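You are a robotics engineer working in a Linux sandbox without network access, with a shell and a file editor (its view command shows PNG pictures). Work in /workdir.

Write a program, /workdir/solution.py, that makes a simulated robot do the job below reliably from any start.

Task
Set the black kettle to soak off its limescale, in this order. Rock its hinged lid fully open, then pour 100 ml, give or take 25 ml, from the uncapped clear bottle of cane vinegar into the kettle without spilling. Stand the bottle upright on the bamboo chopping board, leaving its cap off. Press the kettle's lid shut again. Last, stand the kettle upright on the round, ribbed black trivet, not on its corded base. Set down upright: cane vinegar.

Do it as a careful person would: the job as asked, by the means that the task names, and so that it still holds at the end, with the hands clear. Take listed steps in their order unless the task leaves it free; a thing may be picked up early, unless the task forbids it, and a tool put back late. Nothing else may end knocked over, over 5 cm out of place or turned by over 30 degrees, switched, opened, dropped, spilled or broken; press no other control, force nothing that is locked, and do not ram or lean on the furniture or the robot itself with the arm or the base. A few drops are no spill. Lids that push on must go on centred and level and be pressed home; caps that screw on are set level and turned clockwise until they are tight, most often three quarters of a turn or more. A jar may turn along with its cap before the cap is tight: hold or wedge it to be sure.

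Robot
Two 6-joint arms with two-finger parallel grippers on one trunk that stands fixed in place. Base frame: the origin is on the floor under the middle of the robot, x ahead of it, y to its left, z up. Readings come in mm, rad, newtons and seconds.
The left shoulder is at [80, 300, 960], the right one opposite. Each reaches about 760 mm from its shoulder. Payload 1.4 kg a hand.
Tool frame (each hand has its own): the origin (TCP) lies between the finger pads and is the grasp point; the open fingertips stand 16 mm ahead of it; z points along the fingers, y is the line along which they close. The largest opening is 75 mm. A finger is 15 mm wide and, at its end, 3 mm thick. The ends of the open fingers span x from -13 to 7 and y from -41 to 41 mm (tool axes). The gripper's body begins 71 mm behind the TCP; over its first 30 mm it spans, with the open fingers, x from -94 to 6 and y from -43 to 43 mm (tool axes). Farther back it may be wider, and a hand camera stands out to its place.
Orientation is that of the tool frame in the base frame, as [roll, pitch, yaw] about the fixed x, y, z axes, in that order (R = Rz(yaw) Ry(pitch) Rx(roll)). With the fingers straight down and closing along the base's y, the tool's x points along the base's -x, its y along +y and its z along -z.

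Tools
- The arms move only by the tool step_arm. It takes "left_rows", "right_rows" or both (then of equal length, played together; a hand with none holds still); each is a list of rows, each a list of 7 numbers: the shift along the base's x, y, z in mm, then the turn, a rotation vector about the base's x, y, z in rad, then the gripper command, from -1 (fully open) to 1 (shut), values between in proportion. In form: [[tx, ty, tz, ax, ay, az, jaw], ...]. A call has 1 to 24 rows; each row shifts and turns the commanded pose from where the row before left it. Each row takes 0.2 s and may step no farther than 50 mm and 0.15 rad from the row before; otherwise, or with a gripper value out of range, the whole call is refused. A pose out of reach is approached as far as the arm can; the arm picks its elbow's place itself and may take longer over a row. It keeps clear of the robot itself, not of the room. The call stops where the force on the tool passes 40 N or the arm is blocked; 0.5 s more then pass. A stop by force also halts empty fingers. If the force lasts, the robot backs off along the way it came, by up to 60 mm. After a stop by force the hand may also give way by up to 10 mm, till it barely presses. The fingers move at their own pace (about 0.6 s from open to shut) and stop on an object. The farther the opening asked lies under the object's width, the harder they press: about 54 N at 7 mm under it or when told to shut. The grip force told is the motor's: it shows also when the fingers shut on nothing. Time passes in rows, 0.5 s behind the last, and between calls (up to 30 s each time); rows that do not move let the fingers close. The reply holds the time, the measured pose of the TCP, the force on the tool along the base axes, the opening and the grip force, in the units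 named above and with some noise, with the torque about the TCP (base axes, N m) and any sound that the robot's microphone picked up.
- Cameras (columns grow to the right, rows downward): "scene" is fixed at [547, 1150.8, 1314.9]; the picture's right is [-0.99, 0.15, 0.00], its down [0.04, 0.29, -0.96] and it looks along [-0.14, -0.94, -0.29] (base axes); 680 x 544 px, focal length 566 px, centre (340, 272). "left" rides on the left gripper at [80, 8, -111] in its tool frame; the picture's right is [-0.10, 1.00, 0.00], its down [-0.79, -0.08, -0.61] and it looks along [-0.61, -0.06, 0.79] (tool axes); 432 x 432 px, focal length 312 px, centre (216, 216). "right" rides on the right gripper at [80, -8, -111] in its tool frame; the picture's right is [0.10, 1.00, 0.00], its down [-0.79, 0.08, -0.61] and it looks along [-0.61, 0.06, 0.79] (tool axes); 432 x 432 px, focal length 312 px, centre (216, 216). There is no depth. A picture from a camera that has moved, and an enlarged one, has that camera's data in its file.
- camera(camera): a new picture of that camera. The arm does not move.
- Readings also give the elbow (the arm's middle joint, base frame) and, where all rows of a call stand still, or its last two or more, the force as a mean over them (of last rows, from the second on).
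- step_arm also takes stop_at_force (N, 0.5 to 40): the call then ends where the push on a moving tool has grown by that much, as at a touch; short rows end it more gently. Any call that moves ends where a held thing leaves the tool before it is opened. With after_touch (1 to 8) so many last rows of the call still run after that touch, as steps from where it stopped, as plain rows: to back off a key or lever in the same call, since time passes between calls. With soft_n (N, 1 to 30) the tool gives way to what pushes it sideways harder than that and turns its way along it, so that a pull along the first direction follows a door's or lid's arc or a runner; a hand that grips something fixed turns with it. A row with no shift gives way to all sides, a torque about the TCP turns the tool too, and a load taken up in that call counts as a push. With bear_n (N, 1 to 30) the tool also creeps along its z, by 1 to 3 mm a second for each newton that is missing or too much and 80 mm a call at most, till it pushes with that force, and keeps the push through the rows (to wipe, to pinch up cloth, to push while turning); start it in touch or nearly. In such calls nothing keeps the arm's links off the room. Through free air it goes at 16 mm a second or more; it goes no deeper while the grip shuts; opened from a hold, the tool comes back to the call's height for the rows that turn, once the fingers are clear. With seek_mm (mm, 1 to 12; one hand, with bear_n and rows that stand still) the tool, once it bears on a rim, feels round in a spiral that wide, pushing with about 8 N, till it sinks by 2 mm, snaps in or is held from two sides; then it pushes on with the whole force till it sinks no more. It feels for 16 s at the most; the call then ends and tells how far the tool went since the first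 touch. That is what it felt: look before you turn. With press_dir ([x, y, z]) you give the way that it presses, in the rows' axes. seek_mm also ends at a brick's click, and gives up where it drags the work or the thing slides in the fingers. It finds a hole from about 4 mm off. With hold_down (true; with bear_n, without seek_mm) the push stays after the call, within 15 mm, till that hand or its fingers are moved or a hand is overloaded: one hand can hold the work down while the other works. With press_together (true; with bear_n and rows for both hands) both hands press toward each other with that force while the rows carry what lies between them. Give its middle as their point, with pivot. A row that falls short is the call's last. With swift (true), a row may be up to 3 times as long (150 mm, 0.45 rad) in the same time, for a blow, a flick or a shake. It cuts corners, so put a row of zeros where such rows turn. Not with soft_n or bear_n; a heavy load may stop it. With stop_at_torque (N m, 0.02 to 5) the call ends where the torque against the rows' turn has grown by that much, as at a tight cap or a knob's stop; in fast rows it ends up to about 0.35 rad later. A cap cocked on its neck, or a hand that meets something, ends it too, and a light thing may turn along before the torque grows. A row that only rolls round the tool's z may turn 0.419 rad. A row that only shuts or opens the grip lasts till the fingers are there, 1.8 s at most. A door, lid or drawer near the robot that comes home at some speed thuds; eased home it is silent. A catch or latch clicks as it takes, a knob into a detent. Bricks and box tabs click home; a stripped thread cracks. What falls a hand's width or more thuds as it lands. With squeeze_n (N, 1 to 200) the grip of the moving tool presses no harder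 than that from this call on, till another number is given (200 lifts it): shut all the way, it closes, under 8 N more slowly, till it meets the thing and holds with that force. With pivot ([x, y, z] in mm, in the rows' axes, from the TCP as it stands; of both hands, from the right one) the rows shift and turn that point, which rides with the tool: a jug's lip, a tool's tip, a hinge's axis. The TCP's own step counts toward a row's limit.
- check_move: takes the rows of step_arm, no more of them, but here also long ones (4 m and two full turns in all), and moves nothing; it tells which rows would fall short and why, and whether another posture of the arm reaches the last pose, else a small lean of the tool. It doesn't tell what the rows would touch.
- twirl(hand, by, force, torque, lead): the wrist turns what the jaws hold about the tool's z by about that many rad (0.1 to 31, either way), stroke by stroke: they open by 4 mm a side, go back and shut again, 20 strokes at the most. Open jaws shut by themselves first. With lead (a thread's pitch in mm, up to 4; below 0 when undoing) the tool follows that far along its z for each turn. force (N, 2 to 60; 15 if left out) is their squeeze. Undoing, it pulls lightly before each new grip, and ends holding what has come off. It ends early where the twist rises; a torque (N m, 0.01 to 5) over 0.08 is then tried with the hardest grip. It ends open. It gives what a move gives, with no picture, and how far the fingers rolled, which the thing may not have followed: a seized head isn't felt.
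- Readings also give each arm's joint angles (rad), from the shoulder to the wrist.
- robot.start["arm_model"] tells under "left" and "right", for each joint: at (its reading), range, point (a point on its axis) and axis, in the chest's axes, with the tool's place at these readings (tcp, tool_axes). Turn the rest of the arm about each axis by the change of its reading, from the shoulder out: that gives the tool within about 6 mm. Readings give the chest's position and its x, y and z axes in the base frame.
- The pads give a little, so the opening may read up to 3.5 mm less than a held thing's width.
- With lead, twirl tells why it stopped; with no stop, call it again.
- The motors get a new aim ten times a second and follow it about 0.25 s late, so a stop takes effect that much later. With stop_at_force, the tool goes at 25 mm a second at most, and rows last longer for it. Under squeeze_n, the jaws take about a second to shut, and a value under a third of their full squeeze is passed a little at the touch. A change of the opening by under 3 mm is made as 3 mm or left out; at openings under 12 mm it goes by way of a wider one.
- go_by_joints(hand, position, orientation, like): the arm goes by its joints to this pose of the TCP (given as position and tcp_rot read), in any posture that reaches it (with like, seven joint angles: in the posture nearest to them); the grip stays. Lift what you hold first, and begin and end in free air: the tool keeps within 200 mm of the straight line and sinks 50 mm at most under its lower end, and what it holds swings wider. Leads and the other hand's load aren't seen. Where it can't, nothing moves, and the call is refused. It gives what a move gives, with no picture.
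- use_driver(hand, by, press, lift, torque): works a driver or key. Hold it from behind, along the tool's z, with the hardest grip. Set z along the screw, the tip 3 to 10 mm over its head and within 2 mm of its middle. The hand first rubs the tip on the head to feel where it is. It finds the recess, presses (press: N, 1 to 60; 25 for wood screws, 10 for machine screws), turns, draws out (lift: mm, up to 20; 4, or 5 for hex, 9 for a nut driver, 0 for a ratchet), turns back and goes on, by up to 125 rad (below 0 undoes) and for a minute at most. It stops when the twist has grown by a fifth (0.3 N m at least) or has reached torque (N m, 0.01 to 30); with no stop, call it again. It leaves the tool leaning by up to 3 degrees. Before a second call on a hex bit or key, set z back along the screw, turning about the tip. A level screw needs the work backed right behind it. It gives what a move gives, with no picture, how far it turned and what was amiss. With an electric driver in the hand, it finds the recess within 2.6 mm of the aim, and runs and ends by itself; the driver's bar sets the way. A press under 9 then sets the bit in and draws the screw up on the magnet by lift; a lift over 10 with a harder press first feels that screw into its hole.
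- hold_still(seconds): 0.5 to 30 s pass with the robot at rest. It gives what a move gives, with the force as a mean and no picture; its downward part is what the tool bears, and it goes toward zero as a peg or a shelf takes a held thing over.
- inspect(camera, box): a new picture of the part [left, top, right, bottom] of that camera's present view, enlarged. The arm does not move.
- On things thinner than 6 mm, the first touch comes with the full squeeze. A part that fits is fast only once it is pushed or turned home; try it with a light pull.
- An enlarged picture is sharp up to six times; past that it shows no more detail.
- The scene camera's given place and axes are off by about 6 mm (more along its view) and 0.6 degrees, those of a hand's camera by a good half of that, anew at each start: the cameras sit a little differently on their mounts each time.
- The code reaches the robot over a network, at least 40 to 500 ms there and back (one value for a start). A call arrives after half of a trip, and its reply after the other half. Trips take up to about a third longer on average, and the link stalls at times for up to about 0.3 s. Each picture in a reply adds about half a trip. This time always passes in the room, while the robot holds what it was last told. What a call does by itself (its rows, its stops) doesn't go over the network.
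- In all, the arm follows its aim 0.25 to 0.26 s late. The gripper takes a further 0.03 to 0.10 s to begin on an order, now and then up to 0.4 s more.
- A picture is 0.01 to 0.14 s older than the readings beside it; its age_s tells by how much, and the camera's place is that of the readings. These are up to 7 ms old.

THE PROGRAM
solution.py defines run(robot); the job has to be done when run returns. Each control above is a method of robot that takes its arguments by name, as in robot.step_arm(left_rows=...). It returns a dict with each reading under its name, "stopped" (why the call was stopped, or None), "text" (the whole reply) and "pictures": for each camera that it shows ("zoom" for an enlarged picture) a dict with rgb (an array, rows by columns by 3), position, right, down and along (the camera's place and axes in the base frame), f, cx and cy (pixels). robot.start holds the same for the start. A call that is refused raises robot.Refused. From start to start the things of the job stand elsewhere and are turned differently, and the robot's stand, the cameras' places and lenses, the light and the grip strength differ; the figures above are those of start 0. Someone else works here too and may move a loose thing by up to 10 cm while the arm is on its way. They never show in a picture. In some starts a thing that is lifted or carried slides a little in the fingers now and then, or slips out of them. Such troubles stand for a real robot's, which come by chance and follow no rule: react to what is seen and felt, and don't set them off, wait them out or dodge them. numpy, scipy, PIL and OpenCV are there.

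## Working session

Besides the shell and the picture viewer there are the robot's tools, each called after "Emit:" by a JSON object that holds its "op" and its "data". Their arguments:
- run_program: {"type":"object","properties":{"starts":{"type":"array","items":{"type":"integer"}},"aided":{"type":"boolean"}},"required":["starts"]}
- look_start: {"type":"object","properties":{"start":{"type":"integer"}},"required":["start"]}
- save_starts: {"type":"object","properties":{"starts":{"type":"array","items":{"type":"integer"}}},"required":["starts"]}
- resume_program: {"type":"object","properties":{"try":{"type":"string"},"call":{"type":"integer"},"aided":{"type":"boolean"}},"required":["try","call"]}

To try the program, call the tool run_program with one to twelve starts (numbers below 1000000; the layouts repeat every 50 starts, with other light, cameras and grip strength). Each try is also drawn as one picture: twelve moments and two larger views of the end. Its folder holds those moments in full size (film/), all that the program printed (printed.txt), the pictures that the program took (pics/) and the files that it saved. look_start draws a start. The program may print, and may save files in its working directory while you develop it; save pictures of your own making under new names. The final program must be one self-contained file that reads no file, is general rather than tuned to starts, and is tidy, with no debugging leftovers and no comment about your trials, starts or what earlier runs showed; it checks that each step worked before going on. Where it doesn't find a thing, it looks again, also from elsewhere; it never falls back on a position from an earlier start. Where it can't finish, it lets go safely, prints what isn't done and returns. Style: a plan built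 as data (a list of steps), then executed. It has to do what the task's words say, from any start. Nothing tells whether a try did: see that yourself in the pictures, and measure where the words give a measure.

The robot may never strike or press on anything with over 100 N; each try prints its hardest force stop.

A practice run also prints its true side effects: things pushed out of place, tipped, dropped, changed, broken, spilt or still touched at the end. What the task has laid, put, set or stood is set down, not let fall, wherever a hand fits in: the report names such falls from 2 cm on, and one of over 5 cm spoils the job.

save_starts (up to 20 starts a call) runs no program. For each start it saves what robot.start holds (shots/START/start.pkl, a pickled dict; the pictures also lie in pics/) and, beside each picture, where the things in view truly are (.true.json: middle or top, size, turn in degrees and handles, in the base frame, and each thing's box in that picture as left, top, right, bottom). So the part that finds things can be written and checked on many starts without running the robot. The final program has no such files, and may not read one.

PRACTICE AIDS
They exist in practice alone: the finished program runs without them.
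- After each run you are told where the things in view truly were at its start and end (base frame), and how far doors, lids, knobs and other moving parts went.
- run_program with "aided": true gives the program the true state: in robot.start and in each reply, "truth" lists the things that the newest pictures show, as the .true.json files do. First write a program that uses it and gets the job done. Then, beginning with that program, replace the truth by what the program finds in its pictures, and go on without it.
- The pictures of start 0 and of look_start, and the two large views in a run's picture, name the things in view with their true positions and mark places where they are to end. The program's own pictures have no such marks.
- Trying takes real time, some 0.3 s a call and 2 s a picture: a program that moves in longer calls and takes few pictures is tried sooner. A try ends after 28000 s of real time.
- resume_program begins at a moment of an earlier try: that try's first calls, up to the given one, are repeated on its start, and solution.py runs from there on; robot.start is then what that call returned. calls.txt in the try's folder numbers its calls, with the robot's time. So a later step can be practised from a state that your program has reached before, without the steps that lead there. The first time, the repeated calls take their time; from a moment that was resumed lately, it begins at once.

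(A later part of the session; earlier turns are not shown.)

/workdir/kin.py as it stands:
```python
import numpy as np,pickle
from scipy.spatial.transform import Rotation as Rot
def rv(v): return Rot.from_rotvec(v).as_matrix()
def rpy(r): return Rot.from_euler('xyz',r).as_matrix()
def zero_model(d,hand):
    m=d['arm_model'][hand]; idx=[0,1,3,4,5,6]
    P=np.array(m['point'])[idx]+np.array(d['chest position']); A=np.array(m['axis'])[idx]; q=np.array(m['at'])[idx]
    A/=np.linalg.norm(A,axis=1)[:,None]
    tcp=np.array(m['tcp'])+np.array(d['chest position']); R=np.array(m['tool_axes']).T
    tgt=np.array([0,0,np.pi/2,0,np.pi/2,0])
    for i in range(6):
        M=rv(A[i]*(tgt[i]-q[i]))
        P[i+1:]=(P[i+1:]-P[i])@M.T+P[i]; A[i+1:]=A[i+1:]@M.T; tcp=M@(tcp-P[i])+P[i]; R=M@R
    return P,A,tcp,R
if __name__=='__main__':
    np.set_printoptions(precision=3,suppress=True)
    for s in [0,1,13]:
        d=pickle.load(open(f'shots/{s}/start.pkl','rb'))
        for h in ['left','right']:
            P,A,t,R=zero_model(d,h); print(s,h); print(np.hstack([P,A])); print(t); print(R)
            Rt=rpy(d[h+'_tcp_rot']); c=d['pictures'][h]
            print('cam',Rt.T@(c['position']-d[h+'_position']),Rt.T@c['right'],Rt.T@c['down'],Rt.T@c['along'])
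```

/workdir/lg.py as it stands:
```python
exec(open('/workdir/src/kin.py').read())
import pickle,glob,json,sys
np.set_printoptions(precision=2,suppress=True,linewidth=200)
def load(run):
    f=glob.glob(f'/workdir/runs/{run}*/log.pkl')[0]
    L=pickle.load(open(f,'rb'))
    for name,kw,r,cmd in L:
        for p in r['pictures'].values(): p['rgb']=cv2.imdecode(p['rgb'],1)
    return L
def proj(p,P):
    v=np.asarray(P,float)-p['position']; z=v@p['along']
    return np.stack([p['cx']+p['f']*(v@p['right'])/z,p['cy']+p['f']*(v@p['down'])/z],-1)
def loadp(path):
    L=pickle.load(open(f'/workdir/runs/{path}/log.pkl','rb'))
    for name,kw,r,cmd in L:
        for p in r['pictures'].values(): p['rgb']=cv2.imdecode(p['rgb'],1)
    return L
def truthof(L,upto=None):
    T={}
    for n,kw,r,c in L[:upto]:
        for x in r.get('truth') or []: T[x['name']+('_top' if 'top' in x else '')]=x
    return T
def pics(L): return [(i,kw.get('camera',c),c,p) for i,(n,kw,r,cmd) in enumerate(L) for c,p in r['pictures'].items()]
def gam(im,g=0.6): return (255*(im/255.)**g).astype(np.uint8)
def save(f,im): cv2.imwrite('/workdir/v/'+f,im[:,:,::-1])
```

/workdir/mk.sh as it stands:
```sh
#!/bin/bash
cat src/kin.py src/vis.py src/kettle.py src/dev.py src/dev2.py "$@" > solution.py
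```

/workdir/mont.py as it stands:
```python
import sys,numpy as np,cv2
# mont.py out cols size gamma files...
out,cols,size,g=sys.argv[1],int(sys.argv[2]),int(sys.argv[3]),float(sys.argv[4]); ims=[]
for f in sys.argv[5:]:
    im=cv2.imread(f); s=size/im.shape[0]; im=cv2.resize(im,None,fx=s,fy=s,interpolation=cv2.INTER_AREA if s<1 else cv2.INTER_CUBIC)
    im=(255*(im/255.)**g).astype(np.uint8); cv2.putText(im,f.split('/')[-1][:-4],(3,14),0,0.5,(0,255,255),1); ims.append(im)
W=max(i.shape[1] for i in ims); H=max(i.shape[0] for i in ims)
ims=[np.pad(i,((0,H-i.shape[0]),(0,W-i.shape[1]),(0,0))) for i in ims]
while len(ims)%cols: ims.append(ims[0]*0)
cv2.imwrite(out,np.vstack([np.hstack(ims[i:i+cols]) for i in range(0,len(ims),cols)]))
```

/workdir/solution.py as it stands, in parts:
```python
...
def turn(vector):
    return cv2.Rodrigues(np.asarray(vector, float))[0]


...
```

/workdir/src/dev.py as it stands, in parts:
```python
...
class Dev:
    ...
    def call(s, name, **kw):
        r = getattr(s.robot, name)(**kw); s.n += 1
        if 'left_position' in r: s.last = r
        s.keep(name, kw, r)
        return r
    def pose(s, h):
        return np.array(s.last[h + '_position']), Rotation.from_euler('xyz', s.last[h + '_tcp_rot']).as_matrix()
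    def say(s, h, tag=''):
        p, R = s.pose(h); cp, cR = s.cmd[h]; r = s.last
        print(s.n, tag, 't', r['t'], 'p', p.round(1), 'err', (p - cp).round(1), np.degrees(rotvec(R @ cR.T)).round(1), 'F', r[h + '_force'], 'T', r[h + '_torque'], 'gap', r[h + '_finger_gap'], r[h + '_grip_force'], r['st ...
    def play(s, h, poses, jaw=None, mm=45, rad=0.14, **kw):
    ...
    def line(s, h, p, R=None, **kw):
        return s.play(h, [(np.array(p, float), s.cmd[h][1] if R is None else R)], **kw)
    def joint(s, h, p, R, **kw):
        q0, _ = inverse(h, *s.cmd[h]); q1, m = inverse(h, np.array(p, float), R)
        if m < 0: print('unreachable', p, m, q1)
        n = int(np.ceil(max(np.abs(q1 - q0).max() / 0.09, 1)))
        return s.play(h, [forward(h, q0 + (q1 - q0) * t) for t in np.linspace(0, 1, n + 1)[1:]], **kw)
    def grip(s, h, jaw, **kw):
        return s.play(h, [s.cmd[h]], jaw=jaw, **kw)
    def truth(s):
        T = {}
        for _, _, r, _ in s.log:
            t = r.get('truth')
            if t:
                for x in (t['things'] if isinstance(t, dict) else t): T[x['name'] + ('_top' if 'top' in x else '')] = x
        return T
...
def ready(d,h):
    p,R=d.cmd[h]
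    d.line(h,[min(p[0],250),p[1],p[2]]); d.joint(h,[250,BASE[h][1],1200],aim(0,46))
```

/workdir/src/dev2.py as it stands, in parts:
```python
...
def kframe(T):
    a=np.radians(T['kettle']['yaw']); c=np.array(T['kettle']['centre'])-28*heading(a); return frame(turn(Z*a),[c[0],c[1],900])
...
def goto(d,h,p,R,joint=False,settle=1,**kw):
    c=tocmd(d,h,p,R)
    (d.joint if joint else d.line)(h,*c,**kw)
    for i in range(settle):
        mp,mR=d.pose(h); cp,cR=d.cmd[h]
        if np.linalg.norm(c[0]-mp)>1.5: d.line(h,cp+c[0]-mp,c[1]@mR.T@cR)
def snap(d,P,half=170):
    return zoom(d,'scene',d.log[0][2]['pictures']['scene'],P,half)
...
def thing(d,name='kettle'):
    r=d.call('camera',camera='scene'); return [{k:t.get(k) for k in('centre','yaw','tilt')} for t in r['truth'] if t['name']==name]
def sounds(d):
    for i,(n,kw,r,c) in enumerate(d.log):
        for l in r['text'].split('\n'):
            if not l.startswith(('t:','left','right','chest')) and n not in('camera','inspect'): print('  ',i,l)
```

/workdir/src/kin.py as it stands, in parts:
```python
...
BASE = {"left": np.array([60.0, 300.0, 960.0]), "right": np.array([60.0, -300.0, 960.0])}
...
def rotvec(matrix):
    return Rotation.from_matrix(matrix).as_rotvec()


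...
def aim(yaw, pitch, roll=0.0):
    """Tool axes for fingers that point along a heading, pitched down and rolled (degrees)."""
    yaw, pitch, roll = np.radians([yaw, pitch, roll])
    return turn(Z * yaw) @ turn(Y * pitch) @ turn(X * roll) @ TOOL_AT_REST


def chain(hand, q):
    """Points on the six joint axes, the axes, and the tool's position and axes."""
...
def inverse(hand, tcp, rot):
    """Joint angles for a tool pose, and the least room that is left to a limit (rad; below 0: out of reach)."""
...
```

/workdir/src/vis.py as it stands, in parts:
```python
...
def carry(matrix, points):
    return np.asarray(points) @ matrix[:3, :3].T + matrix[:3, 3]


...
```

```bash
cd /workdir; cat >> src/dev2.py <<'E'
def servo(d,h,p,R,n=1,**kw):
    "p,R: wanted reading"
    for i in range(n):
        mp,mR=d.pose(h); cp,cR=d.cmd[h]; d.line(h,cp+p-mp,R@mR.T@cR,**kw)
E
cat > e5.py <<'E'
def trygrasp(d,h,dyaw,pitch,roll,pt,deep):
    d.call('camera',camera='scene'); T=d.truth(); K=kframe(T); P=carry(K,pt); R=aim(T['kettle']['yaw']+180+dyaw,pitch,roll); z=R[:,2]
    print('=====',h,dyaw,pitch,roll,pt,deep)
    d.grip(h,-1 if abs(dyaw)<40 else -0.3)
    goto(d,h,P-z*70+[0,0,0],R,joint=True,settle=0); 
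    goto(d,h,P+z*deep,R); d.grip(h,1,squeeze_n=200); d.say(h,'grip')
    p,R=d.pose(h); c=d.cmd[h]
    for dz in [20,30,40,50,50,50]:
        servo(d,h,p+[0,0,dz],R,mm=10,rad=.04); print('   ',d.pose(h)[0]-p,np.degrees(rotvec(d.pose(h)[1]@R.T)),thing(d))
    d.say(h,'lift'); snap(d,P-[0,0,20],200)
    d.call('hold_still',seconds=6); d.say(h,'hold'); print(thing(d))
    servo(d,h,p,R,mm=10); d.line(h,*c,mm=8,rad=.04); d.grip(h,-0.3); print(thing(d)); d.line(h,p-z*80)
def main(d):
    d.err={h:np.zeros(6) for h in BASE}
    for a in ['right','left']: ready(d,a)
    trygrasp(d,'left',0,20,0,[122.6,0,135],12)
    trygrasp(d,'left',0,20,0,[123.6,0,120],0)
    d.joint('left',[250,300,1200],aim(0,46))
    trygrasp(d,'right',85,25,0,[123,0,130],12)
    trygrasp(d,'right',45,25,0,[123,0,130],12)
    sounds(d)
E
./mk.sh e5.py
```

```text
(no output)
```

Emit:
{"op": "run_program", "data": {"starts": [0], "aided": true}}

```text
start 0: the program ran to its end; ended at 150 s after 109 calls; force stops 1, the hardest at 40 N; side effects: none; picture: runs/009_start0/film.png
truly, at the start (base frame, mm): kettle lid middle [484.0, -261.0, 1099.0], turned to -0.0 degrees (shut 0.0, open 82.0); cane vinegar bottle middle [594.0, 169.0, 1001.0], turned -107.0 degrees; kettle middle [469.0, -237.0, 998.0], turned 122.0 degrees; chopping board top [510.0, 470.0, 918.0], turned -90.0 degrees; trivet top [430.0, 40.0, 918.0], turned -90.0 degrees; bottle cap middle [450.0, 190.0, 909.0], turned -90.0 degrees; mug middle [430.0, -460.0, 947.0], turned -150.0 degrees; spotted baking dish middle [450.0, 500.0, 939.0], turned -105.0 degrees; browned chicken drumstick middle [480.0, 464.0, 947.0], turned -90.0 degrees; browned chicken thigh middle [434.0, 540.0, 946.0], turned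 -90.0 degrees; bamboo chopping board middle [515.0, 469.0, 914.0], turned -92.0 degrees; trivet middle [430.0, 40.0, 909.0], turned -90.0 degrees; kettle switch middle [539.0, -166.0, 922.0], turned to -0.0 degrees (shut 0.0, open 14.0)
truly, at the end (base frame, mm): kettle lid middle [475.0, -253.0, 1099.0], turned to -0.0 degrees (shut 0.0, open 82.0); cane vinegar bottle middle [594.0, 169.0, 1001.0], turned -107.0 degrees; kettle middle [470.0, -226.0, 998.0], turned 102.0 degrees; chopping board top [510.0, 470.0, 918.0], turned -90.0 degrees; trivet top [430.0, 40.0, 918.0], turned -90.0 degrees; trivet middle [430.0, 40.0, 909.0], turned -90.0 degrees; kettle switch middle [559.0, -182.0, 922.0], turned to 0.0 degrees (shut 0.0, open 14.0); lime middle [687.0, -33.0, 930.0], turned -92.0 degrees; red onion middle [704.0, -80.0, 934.0], turned -92.0 degrees; bottle cap middle [450.0, 190.0, 909.0], turned -90.0 degrees; lime middle [709.0, 5.0, 929.0], turned -92.0 degrees; copper wire basket middle [743.0, -44.0, 950.0], turned -90.0 degrees; white deep plate middle [743.0, -44.0, 918.0], turned -90.0 degrees; spotted baking dish middle [450.0, 500.0, 939.0], turned -105.0 degrees; browned chicken drumstick middle [480.0, 464.0, 947.0], turned -90.0 degrees; red onion middle [776.0, -76.0, 936.0], turned -90.0 degrees
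truly, parts that move: kettle lid turns from 0 (shut) to 82 (open) degrees: -0 at the start, -0 to -0 on the way, -0 at the end; kettle switch turns from 0 (shut) to 14 (open) degrees: -0 at the start, -0 to -0 on the way, 0 at the end
18}]
    [ 1.1  1.7 49. ] [-0.22  0.22  0.18] [{'centre': [476.0, -226.0, 1031.0], 'yaw': 112.0, 'tilt': 18}]
101 lift t 133.5 p [ 451.7 -144.3 1077.8] err [ -8.2  19.1 -66.1] [-0.4 11.3  5.7] F [1.7, 0.7, -9.0] T [0.89, 0.4, 0.17] gap 22.9 54.1 None 
103 hold t 141.3 p [ 451.9 -145.4 1079.7] err [ -8.   18.  -64.2] [-0.3 11.   5.4] F [1.2, 0.5, -11.2] T [0.85, 0.25, 0.14] gap 22.6 54.4 None 
[{'centre': [470.0, -225.0, 1027.0], 'yaw': 111.0, 'tilt': 24}]
[{'centre': [470.0, -226.0, 998.0], 'yaw': 102.0, 'tilt': 0}]
   21 stops so far: 1
   21 stopped in row 3 (left hand): the arm was blocked; the commanded pose is now the measured one
   24 stops so far: 1
   26 stops so far: 1
   27 stops so far: 1
   28 stops so far: 1
   30 stops so far: 1
   32 stops so far: 1
   33 stops so far: 1
   34 stops so far: 1
   35 stops so far: 1
   36 stops so far: 1
   37 stops so far: 1
   39 stops so far: 1
   41 stops so far: 1
   43 stops so far: 1
   45 stops so far: 2
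   45 stopped in row 3 (left hand): the arm was blocked; the commanded pose is now the measured one
   47 stops so far: 2
   50 stops so far: 2
   52 stops so far: 2
   53 stops so far: 2
   54 stops so far: 2
   56 stops so far: 2
   57 stops so far: 2
   59 stops so far: 2
   60 stops so far: 2
   61 stops so far: 2
   62 stops so far: 2
   63 stops so far: 2
   64 stops so far: 2
   66 stops so far: 2
   68 stops so far: 2
   70 stops so far: 2
   72 stops so far: 3
   72 stopped in row 2 (right hand): the arm was blocked; the commanded pose is now the measured one
   74 stops so far: 3
   77 stops so far: 3
   79 stops so far: 3
   80 stops so far: 3
   81 stops so far: 3
   83 stops so far: 3
   85 stops so far: 3
   86 stops so far: 3
   87 stops so far: 4, the hardest at 40 N
   87 stopped in row 2 (right hand): the force on the tool passed its limit at 40 N (the readings are from after the stop); the commanded pose is now the measured one
   88 stops so far: 4, the hardest at 40 N
   89 stops so far: 4, the hardest at 40 N
   90 stops so far: 4, the hardest at 40 N
   92 stops so far: 4, the hardest at 40 N
   94 stops so far: 4, the hardest at 40 N
   96 stops so far: 4, the hardest at 40 N
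   98 stops so far: 4, the hardest at 40 N
   100 stops so far: 4, the hardest at 40 N
   103 stops so far: 4, the hardest at 40 N
   105 stops so far: 4, the hardest at 40 N
   106 stops so far: 4, the hardest at 40 N
   107 stops so far: 4, the hardest at 40 N
   109 stops so far: 4, the hardest at 40 N
```

```bash
cd /workdir; head -32 runs/009_start0/printed.txt; P=runs/009_start0/pics; python3 mont.py v/m.png 4 380 0.6 $(ls $P/*zoom.png)
```

```text
===== left 0 20 0 [122.6, 0, 135] 12
10 grip t 17.3 p [ 425.3 -166.4 1032.9] err [0.5 3.2 0.3] [-0.2  0.8  0.8] F [-3.2, 4.5, -0.1] T [-0.39, -0.06, 0.04] gap 21.8 54.0 None 
    [-0.2  0.7  6.2] [ 1.36  0.86 -0.24] [{'centre': [467.0, -236.0, 1001.0], 'yaw': 122.0, 'tilt': 2}]
    [-1.5  2.2 11.6] [ 2.32  1.47 -0.25] [{'centre': [466.0, -235.0, 1003.0], 'yaw': 122.0, 'tilt': 3}]
    [-3.8  4.5 18. ] [3.79 2.58 0.05] [{'centre': [462.0, -231.0, 1006.0], 'yaw': 122.0, 'tilt': 5}]
    [-3.2  3.4 21.3] [4.09 3.06 0.2 ] [{'centre': [462.0, -232.0, 1008.0], 'yaw': 123.0, 'tilt': 6}]
    [-1.3  4.6 22.5] [3.86 3.17 0.47] [{'centre': [462.0, -231.0, 1008.0], 'yaw': 123.0, 'tilt': 6}]
21 STOP t 28.9 p [ 423.3 -164.8 1051.4] err [ -11.5   20.2 -141.6] [19.5 15.6  0.7] F [-0.7, 1.0, -2.1] T [-0.3, -0.24, 0.03] gap 21.8 54.1 stopped in row 3 (left hand): the arm was blocked; the commanded pose is now the measured one 
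    [-2.   1.6 18.5] [ 4.26  3.7  -0.23] [{'centre': [462.0, -236.0, 1008.0], 'yaw': 122.0, 'tilt': 6}]
22 lift t 28.9 p [ 423.3 -164.8 1051.4] err [0. 0. 0.] [0. 0. 0.] F [-0.7, 1.0, -2.1] T [-0.3, -0.24, 0.03] gap 21.8 54.1 stopped in row 3 (left hand): the arm was blocked; the commanded pose is now the measured one 
24 hold t 36.6 p [ 423.3 -164.9 1051.2] err [ 0.  -0.1 -0.2] [-0.   0.   0.1] F [-0.3, -1.1, -0.3] T [-0.26, -0.19, 0.03] gap 21.8 53.4 None 
[{'centre': [462.0, -236.0, 1008.0], 'yaw': 122.0, 'tilt': 6}]
[{'centre': [467.0, -243.0, 998.0], 'yaw': 122.0, 'tilt': 0}]
===== left 0 20 0 [123.6, 0, 120] 0
36 grip t 48.5 p [ 417.8 -162.9 1020.7] err [ 0.6 -0.3  6.7] [-1.2 -0.3  0.5] F [-2.6, 3.7, -0.4] T [-0.16, 0.03, -0.03] gap 22.9 54.1 None 
    [-2.3  2.9  1.3] [1.75 1.7  0.08] [{'centre': [464.0, -241.0, 998.0], 'yaw': 123.0, 'tilt': 0}]
    [-3.4  5.4  5.7] [ 3.41  2.84 -0.03] [{'centre': [462.0, -238.0, 1000.0], 'yaw': 122.0, 'tilt': 1}]
    [-2.9  4.9 10.7] [ 4.07  3.09 -0.06] [{'centre': [462.0, -238.0, 1002.0], 'yaw': 122.0, 'tilt': 2}]
    [-0.5  0.5 29.6] [2.98 2.24 0.04] [{'centre': [462.0, -239.0, 1011.0], 'yaw': 122.0, 'tilt': 8}]
45 STOP t 58.2 p [ 415.1 -158.7 1042.9] err [ -11.2   17.6 -113.8] [15.6 13.   0.6] F [-0.6, 0.1, 0.3] T [-0.2, -0.17, 0.04] gap 22.6 54.6 stopped in row 3 (left hand): the arm was blocked; the commanded pose is now the measured one 
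    [-2.7  4.2 22.2] [4.62 3.29 0.15] [{'centre': [461.0, -237.0, 1009.0], 'yaw': 123.0, 'tilt': 6}]
    [-2.4  3.2 20.5] [3.72 2.89 0.18] [{'centre': [462.0, -238.0, 1007.0], 'yaw': 123.0, 'tilt': 5}]
48 lift t 60.2 p [ 415.4 -159.7 1041.2] err [ -2.4   3.2 -29.5] [3.7 2.9 0.2] F [3.6, -4.8, -0.7] T [0.03, 0.05, -0.04] gap 22.9 54.4 None 
50 hold t 67.9 p [ 415.4 -159.6 1040.9] err [ -2.4   3.3 -29.8] [3.7 2.9 0.3] F [2.8, -1.9, -2.6] T [0.0, -0.02, -0.02] gap 22.9 54.5 None 
[{'centre': [462.0, -238.0, 1007.0], 'yaw': 123.0, 'tilt': 5}]
[{'centre': [465.0, -244.0, 998.0], 'yaw': 123.0, 'tilt': 0}]
===== right 85 25 0 [123, 0, 130] 12
63 grip t 88.5 p [ 421.3 -156.7 1020.3] err [-9.  -1.2 -9.5] [ 0.8  3.1 -0.5] F [-2.9, -1.4, 0.0] T [0.32, 0.26, 0.02] gap 22.9 54.3 None 
    [-4.  -0.9  2.6] [-0.51  2.28  0.06] [{'centre': [464.0, -236.0, 1000.0], 'yaw': 119.0, 'tilt': 2}]
    [-7.9 -0.3  8.3] [-0.89  4.73  0.31] [{'centre': [459.0, -236.0, 1003.0], 'yaw': 119.0, 'tilt': 4}]
    [-9.5 -0.8 13.1] [-0.47  6.06 -0.13] [{'centre': [455.0, -236.0, 1005.0], 'yaw': 118.0, 'tilt': 6}]
    [-1.5  1.5 35.2] [0.41 3.52 0.32] [{'centre': [465.0, -232.0, 1027.0], 'yaw': 119.0, 'tilt': 3}]
```

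View /workdir/v/m.png

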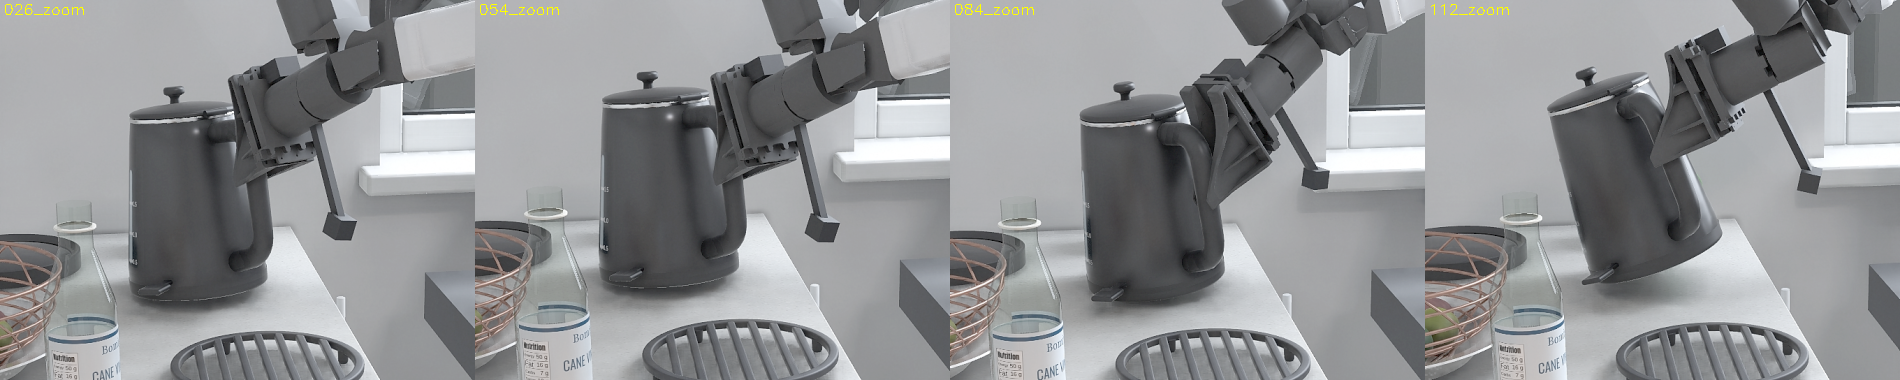

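```bash
cd /workdir; sed -n 33,50p runs/009_start0/printed.txt | cut -c1-200; python3 - <<'E'
exec(open('lg.py').read())
L=loadp('009_start0')
for i in list(range(10,22))+list(range(36,46))+list(range(63,74))+list(range(88,104)):
    n,kw,r,c=L[i]
    h='left' if i<55 else 'right'
    if h+'_position' in r:
        p=np.array(r[h+'_position']);R=Rotation.from_euler('xyz',r[h+'_tcp_rot']).as_matrix()
        q=inverse(h,p,R)[0];P,Ax,t,_=chain(h,q); tau=(np.cross(Ax,(t-P)/1000)@r[h+'_force'])+Ax@r[h+'_torque']
        print(i,r['t'],len(kw.get(h+'_rows',[])),np.degrees(q-inverse(h,*c[h])[0]).round(1),'tau',tau.round(1),'e',(p-c[h][0]).round(0),r[h+'_force'],r[h+'_torque'])
E
```

```text
72 STOP t 98.4 p [ 407.2 -155.  1034.5] err [ -46.     0.  -126.1] [-0.7 28.5  0.5] F [0.1, 0.7, -2.0] T [0.2, 0.05, -0.11] gap 22.6 53.9 stopped in row 2 (right hand): the arm was blocked; the comman
    [-14.1   1.7  14.2] [-0.03  8.84  0.41] [{'centre': [451.0, -232.0, 1007.0], 'yaw': 118.0, 'tilt': 7}]
    [-11.7   1.6  14.4] [-0.22  7.74  0.39] [{'centre': [453.0, -233.0, 1006.0], 'yaw': 118.0, 'tilt': 6}]
75 lift t 100.5 p [ 409.6 -155.1 1034.7] err [-11.7   1.6 -35.6] [-0.2  7.7  0.4] F [6.2, 2.3, -3.4] T [0.72, 0.51, 0.03] gap 22.9 54.1 None 
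77 hold t 108.2 p [ 409.7 -155.6 1034.5] err [-11.6   1.1 -35.8] [-0.3  7.7  0.3] F [2.5, 1.4, -5.6] T [0.65, 0.44, -0.03] gap 22.9 53.5 None 
[{'centre': [453.0, -233.0, 1006.0], 'yaw': 118.0, 'tilt': 6}]
[{'centre': [481.0, -232.0, 998.0], 'yaw': 115.0, 'tilt': 0}]
===== right 45 25 0 [123, 0, 130] 12
87 STOP t 120.8 p [ 431.4 -135.3 1077.3] err [-19.7  14.3  52.4] [-4.9 -5.8 -0. ] F [1.3, -0.2, 0.9] T [0.04, -0.03, 0.01] gap 48.8 0.1 stopped in row 2 (right hand): the force on the tool passed its 
89 grip t 123.3 p [ 450.6 -146.  1028.8] err [-0.5  3.6  3.9] [ 1.3 -0.9 -0.2] F [-2.3, 0.2, 0.7] T [0.25, -0.22, -0.03] gap 22.6 54.0 None 
    [-1.9  0.4  4.1] [0.33 1.54 0.3 ] [{'centre': [485.0, -229.0, 1003.0], 'yaw': 116.0, 'tilt': 4}]
    [-6.3  1.7  9.6] [-0.19  4.06  1.23] [{'centre': [480.0, -228.0, 1006.0], 'yaw': 116.0, 'tilt': 7}]
    [-2.7  1.7 24.3] [-1.26  3.27  1.55] [{'centre': [481.0, -227.0, 1014.0], 'yaw': 116.0, 'tilt': 12}]
    [ 0.   6.1 39.7] [-0.13  2.02  1.51] [{'centre': [477.0, -221.0, 1021.0], 'yaw': 113.0, 'tilt': 18}]
    [ 2.1  3.9 43.3] [-0.31  1.12  0.9 ] [{'centre': [478.0, -222.0, 1025.0], 'yaw': 113.0, 'tilt': 18}]
    [ 1.1  1.7 49. ] [-0.22  0.22  0.18] [{'centre': [476.0, -226.0, 1031.0], 'yaw': 112.0, 'tilt': 18}]
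101 lift t 133.5 p [ 451.7 -144.3 1077.8] err [ -8.2  19.1 -66.1] [-0.4 11.3  5.7] F [1.7, 0.7, -9.0] T [0.89, 0.4, 0.17] gap 22.9 54.1 None 
103 hold t 141.3 p [ 451.9 -145.4 1079.7] err [ -8.   18.  -64.2] [-0.3 11.   5.4] F [1.2, 0.5, -11.2] T [0.85, 0.25, 0.14] gap 22.6 54.4 None 
10 17.3 1 [ 0.2 -0.4  0.3  0.3  0.3 -0.9] tau [ 0.2 -0.7  0.6  0.4 -0.1 -0.2] e [1. 3. 0.] [-3.2, 4.5, -0.1] [-0.39, -0.06, 0.04]
11 18.8 3 [ 0.3  0.4  0.9  0.5  0.1 -0.6] tau [-0.3  2.2  2.9  1.3 -0.1 -0.1] e [  0.   4. -13.] [-3.8, 3.9, -5.6] [-0.48, -0.3, 0.04]
13 20.6 3 [ 0.3  1.3  1.6  1.8 -0.1 -0.2] tau [ 0.3  4.   4.1  1.9  0.1 -0. ] e [ -1.   6. -32.] [-2.4, 3.8, -8.4] [-0.36, -0.17, 0.03]
15 22.5 3 [0.2 2.  1.7 5.6 0.2 0.2] tau [0.3 4.5 5.4 2.9 0.1 0. ] e [ -5.  11. -54.] [-4.7, 6.8, -9.6] [-0.12, -0.15, 0.02]
17 24.6 4 [0.1 2.8 2.6 9.  0.5 0.3] tau [0.4 5.5 6.6 3.8 0.1 0.1] e [ -8.  14. -83.] [-5.8, 8.5, -11.0] [0.18, 0.06, -0.03]
19 26.5 3 [ 0.2  3.1  3.8 12.4  0.9  0.3] tau [-0.7  7.   8.8  5.3 -0.1 -0.1] e [  -9.   19. -110.] [-10.0, 10.5, -13.9] [0.45, 0.2, 0.14]
21 28.9 3 [ 0.2  3.9  4.7 16.5  0.6  0.4] tau [0.1 0.7 0.7 0.2 0.  0. ] e [ -11.   20. -142.] [-0.7, 1.0, -2.1] [-0.3, -0.24, 0.03]
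36 48.5 1 [ 0.  -0.5  0.2 -0.8  0.3 -0.7] tau [ 0.1 -0.2  0.9  0.5 -0.1 -0.1] e [ 1. -0.  7.] [-2.6, 3.7, -0.4] [-0.16, 0.03, -0.03]
37 49.7 2 [ 0.   0.2  1.4 -0.3  0.2 -0.9] tau [-0.2  2.4  3.   1.4 -0.1 -0.1] e [ -2.   3. -12.] [-3.3, 3.6, -5.4] [-0.31, -0.11, 0.0]
39 51.6 3 [ 0.1  1.2  1.9  2.6  0.1 -0.9] tau [-0.   2.7  1.9  0.7  0.  -0.1] e [ -5.   8. -36.] [0.7, -1.1, -4.8] [-0.12, 0.04, 0.02]
41 53.7 4 [ 0.2  2.2  2.7  5.9  0.1 -0.6] tau [ 0.1  4.   4.   2.1  0.  -0. ] e [ -8.  13. -66.] [-2.1, 2.9, -7.5] [0.07, 0.04, 0.0]
43 55.8 4 [ 0.2  2.8  3.   8.7  0.1 -0.5] tau [ 0.4  5.3  5.5  3.   0.1 -0.1] e [ -8.  13. -86.] [-2.5, 4.3, -9.5] [0.3, 0.28, 0.01]
45 58.2 3 [ 0.1  3.9  2.9 13.5  0.4 -0.2] tau [-0.2 -0.5 -0.3 -0.3 -0.  -0. ] e [ -11.   18. -114.] [-0.6, 0.1, 0.3] [-0.2, -0.17, 0.04]
63 88.5 1 [-0.1 -0.6  0.7  2.3  0.3  1.7] tau [-0.1 -0.   0.8  0.6  0.2  0.4] e [-9. -1. -9.] [-2.9, -1.4, 0.0] [0.32, 0.26, 0.02]
64 89.8 2 [-0.1  0.2  2.4  2.1  0.5  1.9] tau [0.3 1.9 3.  1.2 0.3 0.4] e [-13.  -2. -27.] [-2.7, -0.4, -6.8] [0.62, -0.27, 0.03]
66 91.9 3 [-0.1  1.1  3.1  5.2  1.   2.3] tau [-0.2  3.3  5.5  2.6  0.2  0.4] e [-21.  -2. -49.] [-4.8, -2.9, -11.0] [0.69, -0.07, 0.18]
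68 94.1 4 [-0.2  1.8  4.1  9.2  1.6  3.7] tau [-0.1  4.4  6.5  3.1  0.2  0.6] e [-30.  -3. -75.] [-4.2, -1.8, -13.2] [0.75, 0.2, -0.04]
70 96.3 4 [-0.3  1.9  4.3 11.9  2.4  4.8] tau [0.7 4.7 7.6 3.9 0.6 1. ] e [-32.  -2. -90.] [-7.4, -0.8, -14.4] [0.9, 0.4, -0.13]
72 98.4 2 [-0.3  3.4  5.2 17.6  3.6  7.3] tau [0.1 0.7 0.8 0.3 0.1 0.2] e [ -46.    0. -126.] [0.1, 0.7, -2.0] [0.2, 0.05, -0.11]
88 122.1 2 [ 0.5 -0.3 -0.4  0.6 -0.6 -0.1] tau [ 0.2 -0.5 -0.8 -0.3 -0.  -0. ] e [-2.  1.  4.] [0.9, 0.8, 1.8] [-0.08, 0.06, -0.02]
89 123.3 1 [ 0.4 -0.3 -0.2 -0.  -0.1  1.2] tau [ 0.4 -0.7 -0.3 -0.1  0.   0.3] e [-0.  4.  4.] [-2.3, 0.2, 0.7] [0.25, -0.22, -0.03]
90 124.5 2 [ 0.2  0.3  1.6 -0.7  1.1  2. ] tau [-1.   2.1  3.1  1.1  0.1  0.3] e [ -2.   4. -12.] [-2.3, -3.5, -7.6] [0.37, -0.42, 0.0]
92 126.3 3 [0.  1.1 2.5 1.8 3.6 3.2] tau [-0.6  2.3  2.7  0.8  0.6  0.5] e [ -9.   6. -32.] [-1.0, -1.8, -7.3] [0.67, 0.02, -0.03]
94 128.4 4 [-0.   1.7  3.1  4.   5.3  3.2] tau [-0.9  4.3  5.4  2.   0.8  0.4] e [-11.   7. -48.] [-3.0, -3.4, -13.2] [0.71, 0.06, -0.05]
96 130.2 3 [0.1 2.3 3.3 5.2 7.1 3.6] tau [-0.8  4.3  5.1  1.9  1.1  0.5] e [-11.  14. -58.] [-1.9, -3.0, -12.9] [0.91, 0.24, 0.04]
98 131.9 2 [0.2 3.  3.1 5.9 8.  3.8] tau [-0.2  4.   3.6  0.9  1.4  0.7] e [ -9.  17. -65.] [1.2, 0.1, -10.6] [0.95, 0.35, -0.01]
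100 133.5 1 [0.3 3.3 2.9 6.3 8.1 4. ] tau [0.2 3.5 3.  0.7 1.5 0.6] e [ -8.  19. -66.] [1.7, 0.7, -9.0] [0.89, 0.4, 0.17]
103 141.3 0 [0.2 3.1 2.8 6.3 7.7 4. ] tau [0.2 4.2 3.8 1.  1.5 0.6] e [ -8.  18. -64.] [1.2, 0.5, -11.2] [0.85, 0.25, 0.14]
```

```bash
cd /workdir; cat > res.py <<'E'
# res.py run call : prints a line that restores the commanded poses of that moment
exec(open('/workdir/lg.py').read())
L=pickle.load(open(f'/workdir/runs/{sys.argv[1]}/log.pkl','rb')); c=L[int(sys.argv[2])][3]
print('CMD={'+','.join(f"'{h}':(np.array({c[h][0].tolist()}),np.array({c[h][1].tolist()}))" for h in c)+'}')
E
python3 res.py 009_start0 70 > cmd.py; cat > e6.py <<'E'
def main(d):
    d.cmd=dict(CMD); h='right'; d.jaw[h]=1
    def show(tag):
        r=d.last; print(tag,r['t'],(d.pose(h)[0]).round(0),(d.pose(h)[0]-d.cmd[h][0]).round(0),np.degrees(inverse(h,*d.pose(h))[0]-inverse(h,*d.cmd[h])[0]).round(1),r['stopped'],thing(d)); 
        if r['stopped']: raise SystemExit
    d.call('hold_still',seconds=2); show('hold')
    for i in range(2):
        d.line(h,d.cmd[h][0]+[0,0,40],mm=45); show('up fast')
    for i in range(2):
        d.line(h,d.cmd[h][0]+[0,40,0],mm=10); show('side')
    d.line(h,d.cmd[h][0],turn(Y*-.1)@d.cmd[h][1],rad=.03); show('pitch')
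    d.line(h,d.cmd[h][0]+[0,0,10],mm=1); show('up slow')
    d.call('hold_still',seconds=10); show('hold')
    d.line(h,d.cmd[h][0]+[0,0,-10],mm=1); show('down slow')
    d.line(h,d.cmd[h][0]); show('zero')
E
./mk.sh cmd.py e6.py; sed -i 's/raise SystemExit/print("STOPPED")/' solution.py
```

```text
(no output)
```

Emit:
{"op": "resume_program", "data": {"try": "009_start0", "call": 70, "aided": true}}

```text
start 0: the program ran to its end; ended at 129 s after 20 calls; force stops 0; side effects: kettle is still touched; picture: runs/010_start0/film.png
truly, at the start (base frame, mm): kettle lid middle [484.0, -261.0, 1099.0], turned to -0.0 degrees (shut 0.0, open 82.0); cane vinegar bottle middle [594.0, 169.0, 1001.0], turned -107.0 degrees; kettle middle [469.0, -237.0, 998.0], turned 122.0 degrees; chopping board top [510.0, 470.0, 918.0], turned -90.0 degrees; trivet top [430.0, 40.0, 918.0], turned -90.0 degrees; bottle cap middle [450.0, 190.0, 909.0], turned -90.0 degrees; mug middle [430.0, -460.0, 947.0], turned -150.0 degrees; spotted baking dish middle [450.0, 500.0, 939.0], turned -105.0 degrees; browned chicken drumstick middle [480.0, 464.0, 947.0], turned -90.0 degrees; browned chicken thigh middle [434.0, 540.0, 946.0], turned -90.0 degrees; bamboo chopping board middle [515.0, 469.0, 914.0], turned -92.0 degrees; trivet middle [430.0, 40.0, 909.0], turned -90.0 degrees; kettle switch middle [539.0, -166.0, 922.0], turned to -0.0 degrees (shut 0.0, open 14.0)
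truly, at the end (base frame, mm): kettle lid middle [481.0, -165.0, 1136.0], turned to -0.0 degrees (shut 0.0, open 82.0); cane vinegar bottle middle [594.0, 169.0, 1001.0], turned -107.0 degrees; kettle middle [447.0, -152.0, 1038.0], turned 121.0 degrees; chopping board top [510.0, 470.0, 918.0], turned -90.0 degrees; trivet top [430.0, 40.0, 918.0], turned -90.0 degrees; kettle switch middle [499.0, -91.0, 942.0], turned to -0.0 degrees (shut 0.0, open 14.0); trivet middle [430.0, 40.0, 909.0], turned -90.0 degrees; bottle cap middle [450.0, 190.0, 909.0], turned -90.0 degrees; lime middle [687.0, -33.0, 930.0], turned -92.0 degrees; red onion middle [704.0, -80.0, 934.0], turned -92.0 degrees; lime middle [709.0, 5.0, 929.0], turned -92.0 degrees; copper wire basket middle [743.0, -44.0, 950.0], turned -90.0 degrees; white deep plate middle [743.0, -44.0, 918.0], turned -90.0 degrees; red onion middle [776.0, -76.0, 936.0], turned -90.0 degrees; spotted baking dish middle [450.0, 500.0, 939.0], turned -105.0 degrees; browned chicken drumstick middle [480.0, 464.0, 947.0], turned -90.0 degrees
truly, parts that move: kettle lid turns from 0 (shut) to 82 (open) degrees: -0 at the start, -0 to -0 on the way, -0 at the end; kettle switch turns from 0 (shut) to 14 (open) degrees: -0 at the start, -0 to -0 on the way, -0 at the end
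hold 99.1 [ 420. -155. 1056.] [-32.  -2. -90.] [-0.3  1.9  4.4 11.8  2.3  4.9] None [{'centre': [465.0, -232.0, 1028.0], 'yaw': 119.0, 'tilt': 3}]
up fast 100.6 [ 426. -154. 1100.] [-26.  -0. -85.] [-0.4  2.   3.9 11.4  2.3  4.8] None [{'centre': [471.0, -230.0, 1072.0], 'yaw': 119.0, 'tilt': 2}]
up fast 102.1 [ 430. -152. 1140.] [-22.   2. -86.] [-0.3  1.9  4.2 11.2  2.3  4.8] None [{'centre': [475.0, -229.0, 1113.0], 'yaw': 119.0, 'tilt': 2}]
7 STOP t 104.7 p [ 392.  -117.6 1071.3] err [ -59.7   -4.1 -154.5] [-4.7 35.6  1. ] F [-1.0, -1.0, -9.7] T [1.01, 0.33, -0.12] gap 22.9 53.3 stopped in row 4 (right hand): the arm was blocked; the commanded pose is now the measured one 
side 104.7 [ 392. -118. 1071.] [0. 0. 0.] [0. 0. 0. 0. 0. 0.] stopped in row 4 (right hand): the arm was blocked; the commanded pose is now the measured one [{'centre': [436.0, -194.0, 1041.0], 'yaw': 120.0, 'tilt': 18}]
STOPPED
side 106.7 [ 396.  -77. 1072.] [4. 1. 1.] [ 0.2 -0.4  0.9 -2.  -0.3 -2.2] None [{'centre': [439.0, -156.0, 1041.0], 'yaw': 121.0, 'tilt': 18}]
pitch 108.9 [ 402.  -74. 1066.] [10.  4. -5.] [-0.3  1.6  0.1 -2.4  0.5 -2.2] None [{'centre': [447.0, -153.0, 1037.0], 'yaw': 121.0, 'tilt': 13}]
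up slow 112.1 [ 402.  -74. 1071.] [ 10.   4. -10.] [-0.2  1.3  1.6 -3.7  0.3 -2.1] None [{'centre': [447.0, -152.0, 1043.0], 'yaw': 121.0, 'tilt': 13}]
hold 123.4 [ 402.  -74. 1073.] [10.  4. -8.] [-0.2  1.3  1.3 -3.5  0.3 -2.2] None [{'centre': [448.0, -152.0, 1044.0], 'yaw': 121.0, 'tilt': 13}]
down slow 126.6 [ 401.  -73. 1067.] [ 9.  4. -5.] [-0.   1.6 -0.  -2.2  0.1 -2.1] None [{'centre': [447.0, -152.0, 1038.0], 'yaw': 121.0, 'tilt': 13}]
zero 128.1 [ 401.  -73. 1067.] [ 9.  4. -5.] [-0.1  1.6 -0.  -2.2  0.1 -2.1] None [{'centre': [447.0, -152.0, 1038.0], 'yaw': 121.0, 'tilt': 13}]
```

```bash
cd /workdir; cat > e6.py <<'E'
def main(d):
    d.cmd=dict(CMD); h='right'; d.jaw[h]=1
    def show(tag):
        r=d.last; e=d.pose(h)[0]-d.cmd[h][0]
        print(tag,r['t'],'lag %.0f'%np.linalg.norm(e),'rot %.1f'%np.degrees(np.linalg.norm(rotvec(d.pose(h)[1]@d.cmd[h][1].T))),np.degrees(inverse(h,*d.pose(h))[0]-inverse(h,*d.cmd[h])[0]).round(1),r['stopped'])
        return r['stopped']
    d.line(h,d.cmd[h][0]+[0,0,44],turn(Y*.13)@d.cmd[h][1]); show('up fast')
    d.line(h,d.cmd[h][0]+[0,0,44],turn(Y*.13)@d.cmd[h][1]); show('up fast')
    d.line(h,d.cmd[h][0]+[0,0,20],turn(Y*.1)@d.cmd[h][1]); show('up fast')
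    for i in range(22):
        d.line(h,d.cmd[h][0]+[0,0,1],turn(Y*-.035)@d.cmd[h][1],rad=.01)
        if show('pitch'): break
        d.play(h,[d.cmd[h]]*3)
        if show('   zero'): break
E
./mk.sh cmd.py e6.py
```

```text
(no output)
```

Emit:
{"op": "resume_program", "data": {"try": "009_start0", "call": 70, "aided": true}}

```text
start 0: the program ran to its end; ended at 120 s after 16 calls; force stops 0; side effects: kettle is still touched; picture: runs/011_start0/film.png
truly, at the start (base frame, mm): kettle lid middle [484.0, -261.0, 1099.0], turned to -0.0 degrees (shut 0.0, open 82.0); cane vinegar bottle middle [594.0, 169.0, 1001.0], turned -107.0 degrees; kettle middle [469.0, -237.0, 998.0], turned 122.0 degrees; chopping board top [510.0, 470.0, 918.0], turned -90.0 degrees; trivet top [430.0, 40.0, 918.0], turned -90.0 degrees; bottle cap middle [450.0, 190.0, 909.0], turned -90.0 degrees; mug middle [430.0, -460.0, 947.0], turned -150.0 degrees; spotted baking dish middle [450.0, 500.0, 939.0], turned -105.0 degrees; browned chicken drumstick middle [480.0, 464.0, 947.0], turned -90.0 degrees; browned chicken thigh middle [434.0, 540.0, 946.0], turned -90.0 degrees; bamboo chopping board middle [515.0, 469.0, 914.0], turned -92.0 degrees; trivet middle [430.0, 40.0, 909.0], turned -90.0 degrees; kettle switch middle [539.0, -166.0, 922.0], turned to -0.0 degrees (shut 0.0, open 14.0)
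truly, at the end (base frame, mm): kettle lid middle [490.0, -253.0, 1171.0], turned to -0.0 degrees (shut 0.0, open 82.0); cane vinegar bottle middle [594.0, 169.0, 1001.0], turned -107.0 degrees; kettle middle [438.0, -229.0, 1084.0], turned 116.0 degrees; chopping board top [510.0, 470.0, 918.0], turned -90.0 degrees; trivet top [430.0, 40.0, 918.0], turned -90.0 degrees; kettle switch middle [474.0, -164.0, 984.0], turned to 0.0 degrees (shut 0.0, open 14.0); trivet middle [430.0, 40.0, 909.0], turned -90.0 degrees; mug middle [430.0, -460.0, 947.0], turned -150.0 degrees; lime middle [687.0, -33.0, 930.0], turned -92.0 degrees; red onion middle [704.0, -80.0, 934.0], turned -92.0 degrees; bottle cap middle [450.0, 190.0, 909.0], turned -90.0 degrees; lime middle [709.0, 5.0, 929.0], turned -92.0 degrees; copper wire basket middle [743.0, -44.0, 950.0], turned -90.0 degrees; spotted baking dish middle [450.0, 500.0, 939.0], turned -105.0 degrees; browned chicken drumstick middle [480.0, 464.0, 947.0], turned -90.0 degrees; white deep plate middle [743.0, -44.0, 918.0], turned -90.0 degrees
truly, parts that move: kettle lid turns from 0 (shut) to 82 (open) degrees: -0 at the start, -0 to -0 on the way, -0 at the end; kettle switch turns from 0 (shut) to 14 (open) degrees: -0 at the start, -0 to -0 on the way, 0 at the end
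up fast 97.4 lag 81 rot 17.3 [-0.3  1.8  4.2  9.9  2.2  4.2] None
up fast 98.5 lag 67 rot 15.5 [-0.1  1.5  4.1  8.5  1.9  3.8] None
up fast 99.6 lag 57 rot 14.2 [-0.2  1.4  4.1  7.4  2.   3.1] None
pitch 101.3 lag 66 rot 16.2 [-0.4  2.8  3.7  8.4  2.4  3.3] None
   zero 102.7 lag 66 rot 16.0 [-0.4  2.6  3.9  8.3  2.4  3.4] None
pitch 104.3 lag 69 rot 16.7 [-0.4  3.1  3.2  9.1  2.4  3.6] None
   zero 105.7 lag 69 rot 16.7 [-0.3  3.1  3.2  9.1  2.4  3.6] None
pitch 107.3 lag 71 rot 17.3 [-0.4  3.1  3.1  9.7  2.4  3.9] None
   zero 108.8 lag 71 rot 17.3 [-0.3  3.   3.1  9.7  2.4  3.9] None
pitch 110.4 lag 74 rot 17.8 [-0.3  3.3  2.7 10.4  2.4  4. ] None
   zero 111.8 lag 74 rot 17.8 [-0.3  3.3  2.7 10.4  2.5  3.9] None
pitch 113.4 lag 77 rot 18.1 [-0.3  3.1  3.2 10.4  2.3  4.2] None
   zero 114.9 lag 77 rot 18.1 [-0.3  3.   3.3 10.4  2.3  4.2] None
pitch 116.5 lag 81 rot 18.3 [-0.3  2.7  4.  10.2  2.4  4.3] None
   zero 117.9 lag 81 rot 18.4 [-0.4  2.7  4.  10.2  2.4  4.3] None
16 STOP t 120.0 p [ 404.8 -150.9 1125.8] err [ -46.9    2.6 -135. ] [-0.9 34.5 -1.1] F [-2.0, -0.8, -8.3] T [0.93, 0.28, -0.16] gap 22.9 54.2 stopped in row 4 (right hand): the arm was blocked; the commanded pose is now the measured one 
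pitch 120.0 lag 0 rot 0.0 [0. 0. 0. 0. 0. 0.] stopped in row 4 (right hand): the arm was blocked; the commanded pose is now the measured one
```

```bash
cd /workdir; cat > e6.py <<'E'
def main(d):
    d.cmd=dict(CMD); h='right'; d.jaw[h]=1
    def show(tag):
        r=d.last; e=d.pose(h)[0]-d.cmd[h][0]
        print(tag,r['t'],d.pose(h)[0].round(0),'lag %.0f'%np.linalg.norm(e),'rot %.1f'%np.degrees(np.linalg.norm(rotvec(d.pose(h)[1]@d.cmd[h][1].T))),np.degrees(inverse(h,*d.pose(h))[0]-inverse(h,*d.cmd[h])[0]).round(1),r['stopped'])
        return r['stopped']
    d.line(h,d.cmd[h][0]+[0,0,44]); show('up fast')
    d.line(h,d.cmd[h][0]+[0,0,44]); show('up fast')
    d.line(h,d.cmd[h][0]+[44,0,0]); show('out fast')
    d.line(h,d.cmd[h][0]+[20,0,0]); show('out 20')
    d.line(h,d.cmd[h][0]+[60,0,0],mm=3); show('out slow 20 rows')
    for i in range(4):
        d.line(h,d.cmd[h][0]+[10,0,20],turn(Y*-.1)@d.cmd[h][1],mm=3); show('up slow')
E
./mk.sh cmd.py e6.py
```

```text
(no output)
```

Emit:
{"op": "resume_program", "data": {"try": "009_start0", "call": 70}}

```text
start 0: the program ran to its end; ended at 116 s after 9 calls; force stops 0; side effects: kettle is still touched; picture: runs/012_start0/film.png
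truly, at the start (base frame, mm): kettle lid middle [484.0, -261.0, 1099.0], turned to -0.0 degrees (shut 0.0, open 82.0); cane vinegar bottle middle [594.0, 169.0, 1001.0], turned -107.0 degrees; kettle middle [469.0, -237.0, 998.0], turned 122.0 degrees; chopping board top [510.0, 470.0, 918.0], turned -90.0 degrees; trivet top [430.0, 40.0, 918.0], turned -90.0 degrees; bottle cap middle [450.0, 190.0, 909.0], turned -90.0 degrees; mug middle [430.0, -460.0, 947.0], turned -150.0 degrees; spotted baking dish middle [450.0, 500.0, 939.0], turned -105.0 degrees; browned chicken drumstick middle [480.0, 464.0, 947.0], turned -90.0 degrees; browned chicken thigh middle [434.0, 540.0, 946.0], turned -90.0 degrees; bamboo chopping board middle [515.0, 469.0, 914.0], turned -92.0 degrees; trivet middle [430.0, 40.0, 909.0], turned -90.0 degrees; kettle switch middle [539.0, -166.0, 922.0], turned to -0.0 degrees (shut 0.0, open 14.0)
truly, at the end (base frame, mm): kettle lid middle [628.0, -248.0, 1111.0], turned to -0.0 degrees (shut 0.0, open 82.0); cane vinegar bottle middle [594.0, 169.0, 1001.0], turned -107.0 degrees; kettle middle [590.0, -221.0, 1017.0], turned 117.0 degrees; chopping board top [510.0, 470.0, 918.0], turned -90.0 degrees; trivet top [430.0, 40.0, 918.0], turned -90.0 degrees; kettle switch middle [644.0, -153.0, 926.0], turned to -0.0 degrees (shut 0.0, open 14.0); red onion middle [704.0, -80.0, 934.0], turned -92.0 degrees; lime middle [687.0, -33.0, 930.0], turned -92.0 degrees; copper wire basket middle [743.0, -44.0, 950.0], turned -90.0 degrees; lime middle [709.0, 5.0, 929.0], turned -92.0 degrees; white deep plate middle [743.0, -44.0, 918.0], turned -90.0 degrees; trivet middle [430.0, 40.0, 909.0], turned -90.0 degrees; red onion middle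 [776.0, -76.0, 936.0], turned -90.0 degrees; red onion middle [776.0, -11.0, 933.0], turned -90.0 degrees; kettle base middle [699.0, -387.0, 911.0], turned 180.0 degrees; mug middle [430.0, -460.0, 947.0], turned -150.0 degrees
truly, parts that move: kettle lid turns from 0 (shut) to 82 (open) degrees: -0 at the start, -0 to -0 on the way, -0 at the end; kettle switch turns from 0 (shut) to 14 (open) degrees: -0 at the start, -0 to -0 on the way, -0 at the end
up fast 97.3 [ 427. -153. 1104.] lag 89 rot 18.7 [-0.4  2.   4.1 11.1  2.5  4.7] None
up fast 98.4 [ 431. -152. 1148.] lag 88 rot 18.9 [-0.4  2.   4.  11.4  2.3  4.8] None
out fast 99.4 [ 474. -153. 1138.] lag 98 rot 20.3 [-0.3  2.3  4.8 11.6  1.9  4.7] None
out 20 100.5 [ 493. -152. 1139.] lag 97 rot 20.2 [-0.2  2.2  4.6 11.7  1.9  4.8] None
out slow 20 rows 105.3 [ 555. -150. 1136.] lag 100 rot 20.3 [ 0.1  2.5  4.7 11.2  1.4  5.1] None
6 STOP t 108.2 p [ 532.2 -148.6 1066.7] err [ -53.5    4.9 -187.1] [ 1.1 41.6 -1.1] F [-0.7, -0.2, -9.3] T [1.02, 0.31, -0.11] gap 22.9 53.6 stopped in row 8 (right hand): the arm was blocked; the commanded pose is now the measured one 
up slow 108.2 [ 532. -149. 1067.] lag 0 rot 0.0 [0. 0. 0. 0. 0. 0.] stopped in row 8 (right hand): the arm was blocked; the commanded pose is now the measured one
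up slow 110.6 [ 552. -145. 1078.] lag 13 rot 1.0 [ 0.   1.8 -0.1 -2.1  0.6 -0.5] None
8 STOP t 113.5 p [ 544.7 -143.1 1056.3] err [ -7.5   5.5 -50.4] [0.5 9.5 0.8] F [-1.9, -0.4, -1.3] T [0.14, 0.15, -0.21] gap 22.6 54.0 stopped in row 8 (right hand): the arm was blocked; the commanded pose is now the measured one 
up slow 113.5 [ 545. -143. 1056.] lag 0 rot 0.0 [0. 0. 0. 0. 0. 0.] stopped in row 8 (right hand): the arm was blocked; the commanded pose is now the measured one
up slow 115.9 [ 552. -144. 1054.] lag 22 rot 3.9 [-0.1  1.7  0.6  1.4  0.3  0.6] None
```

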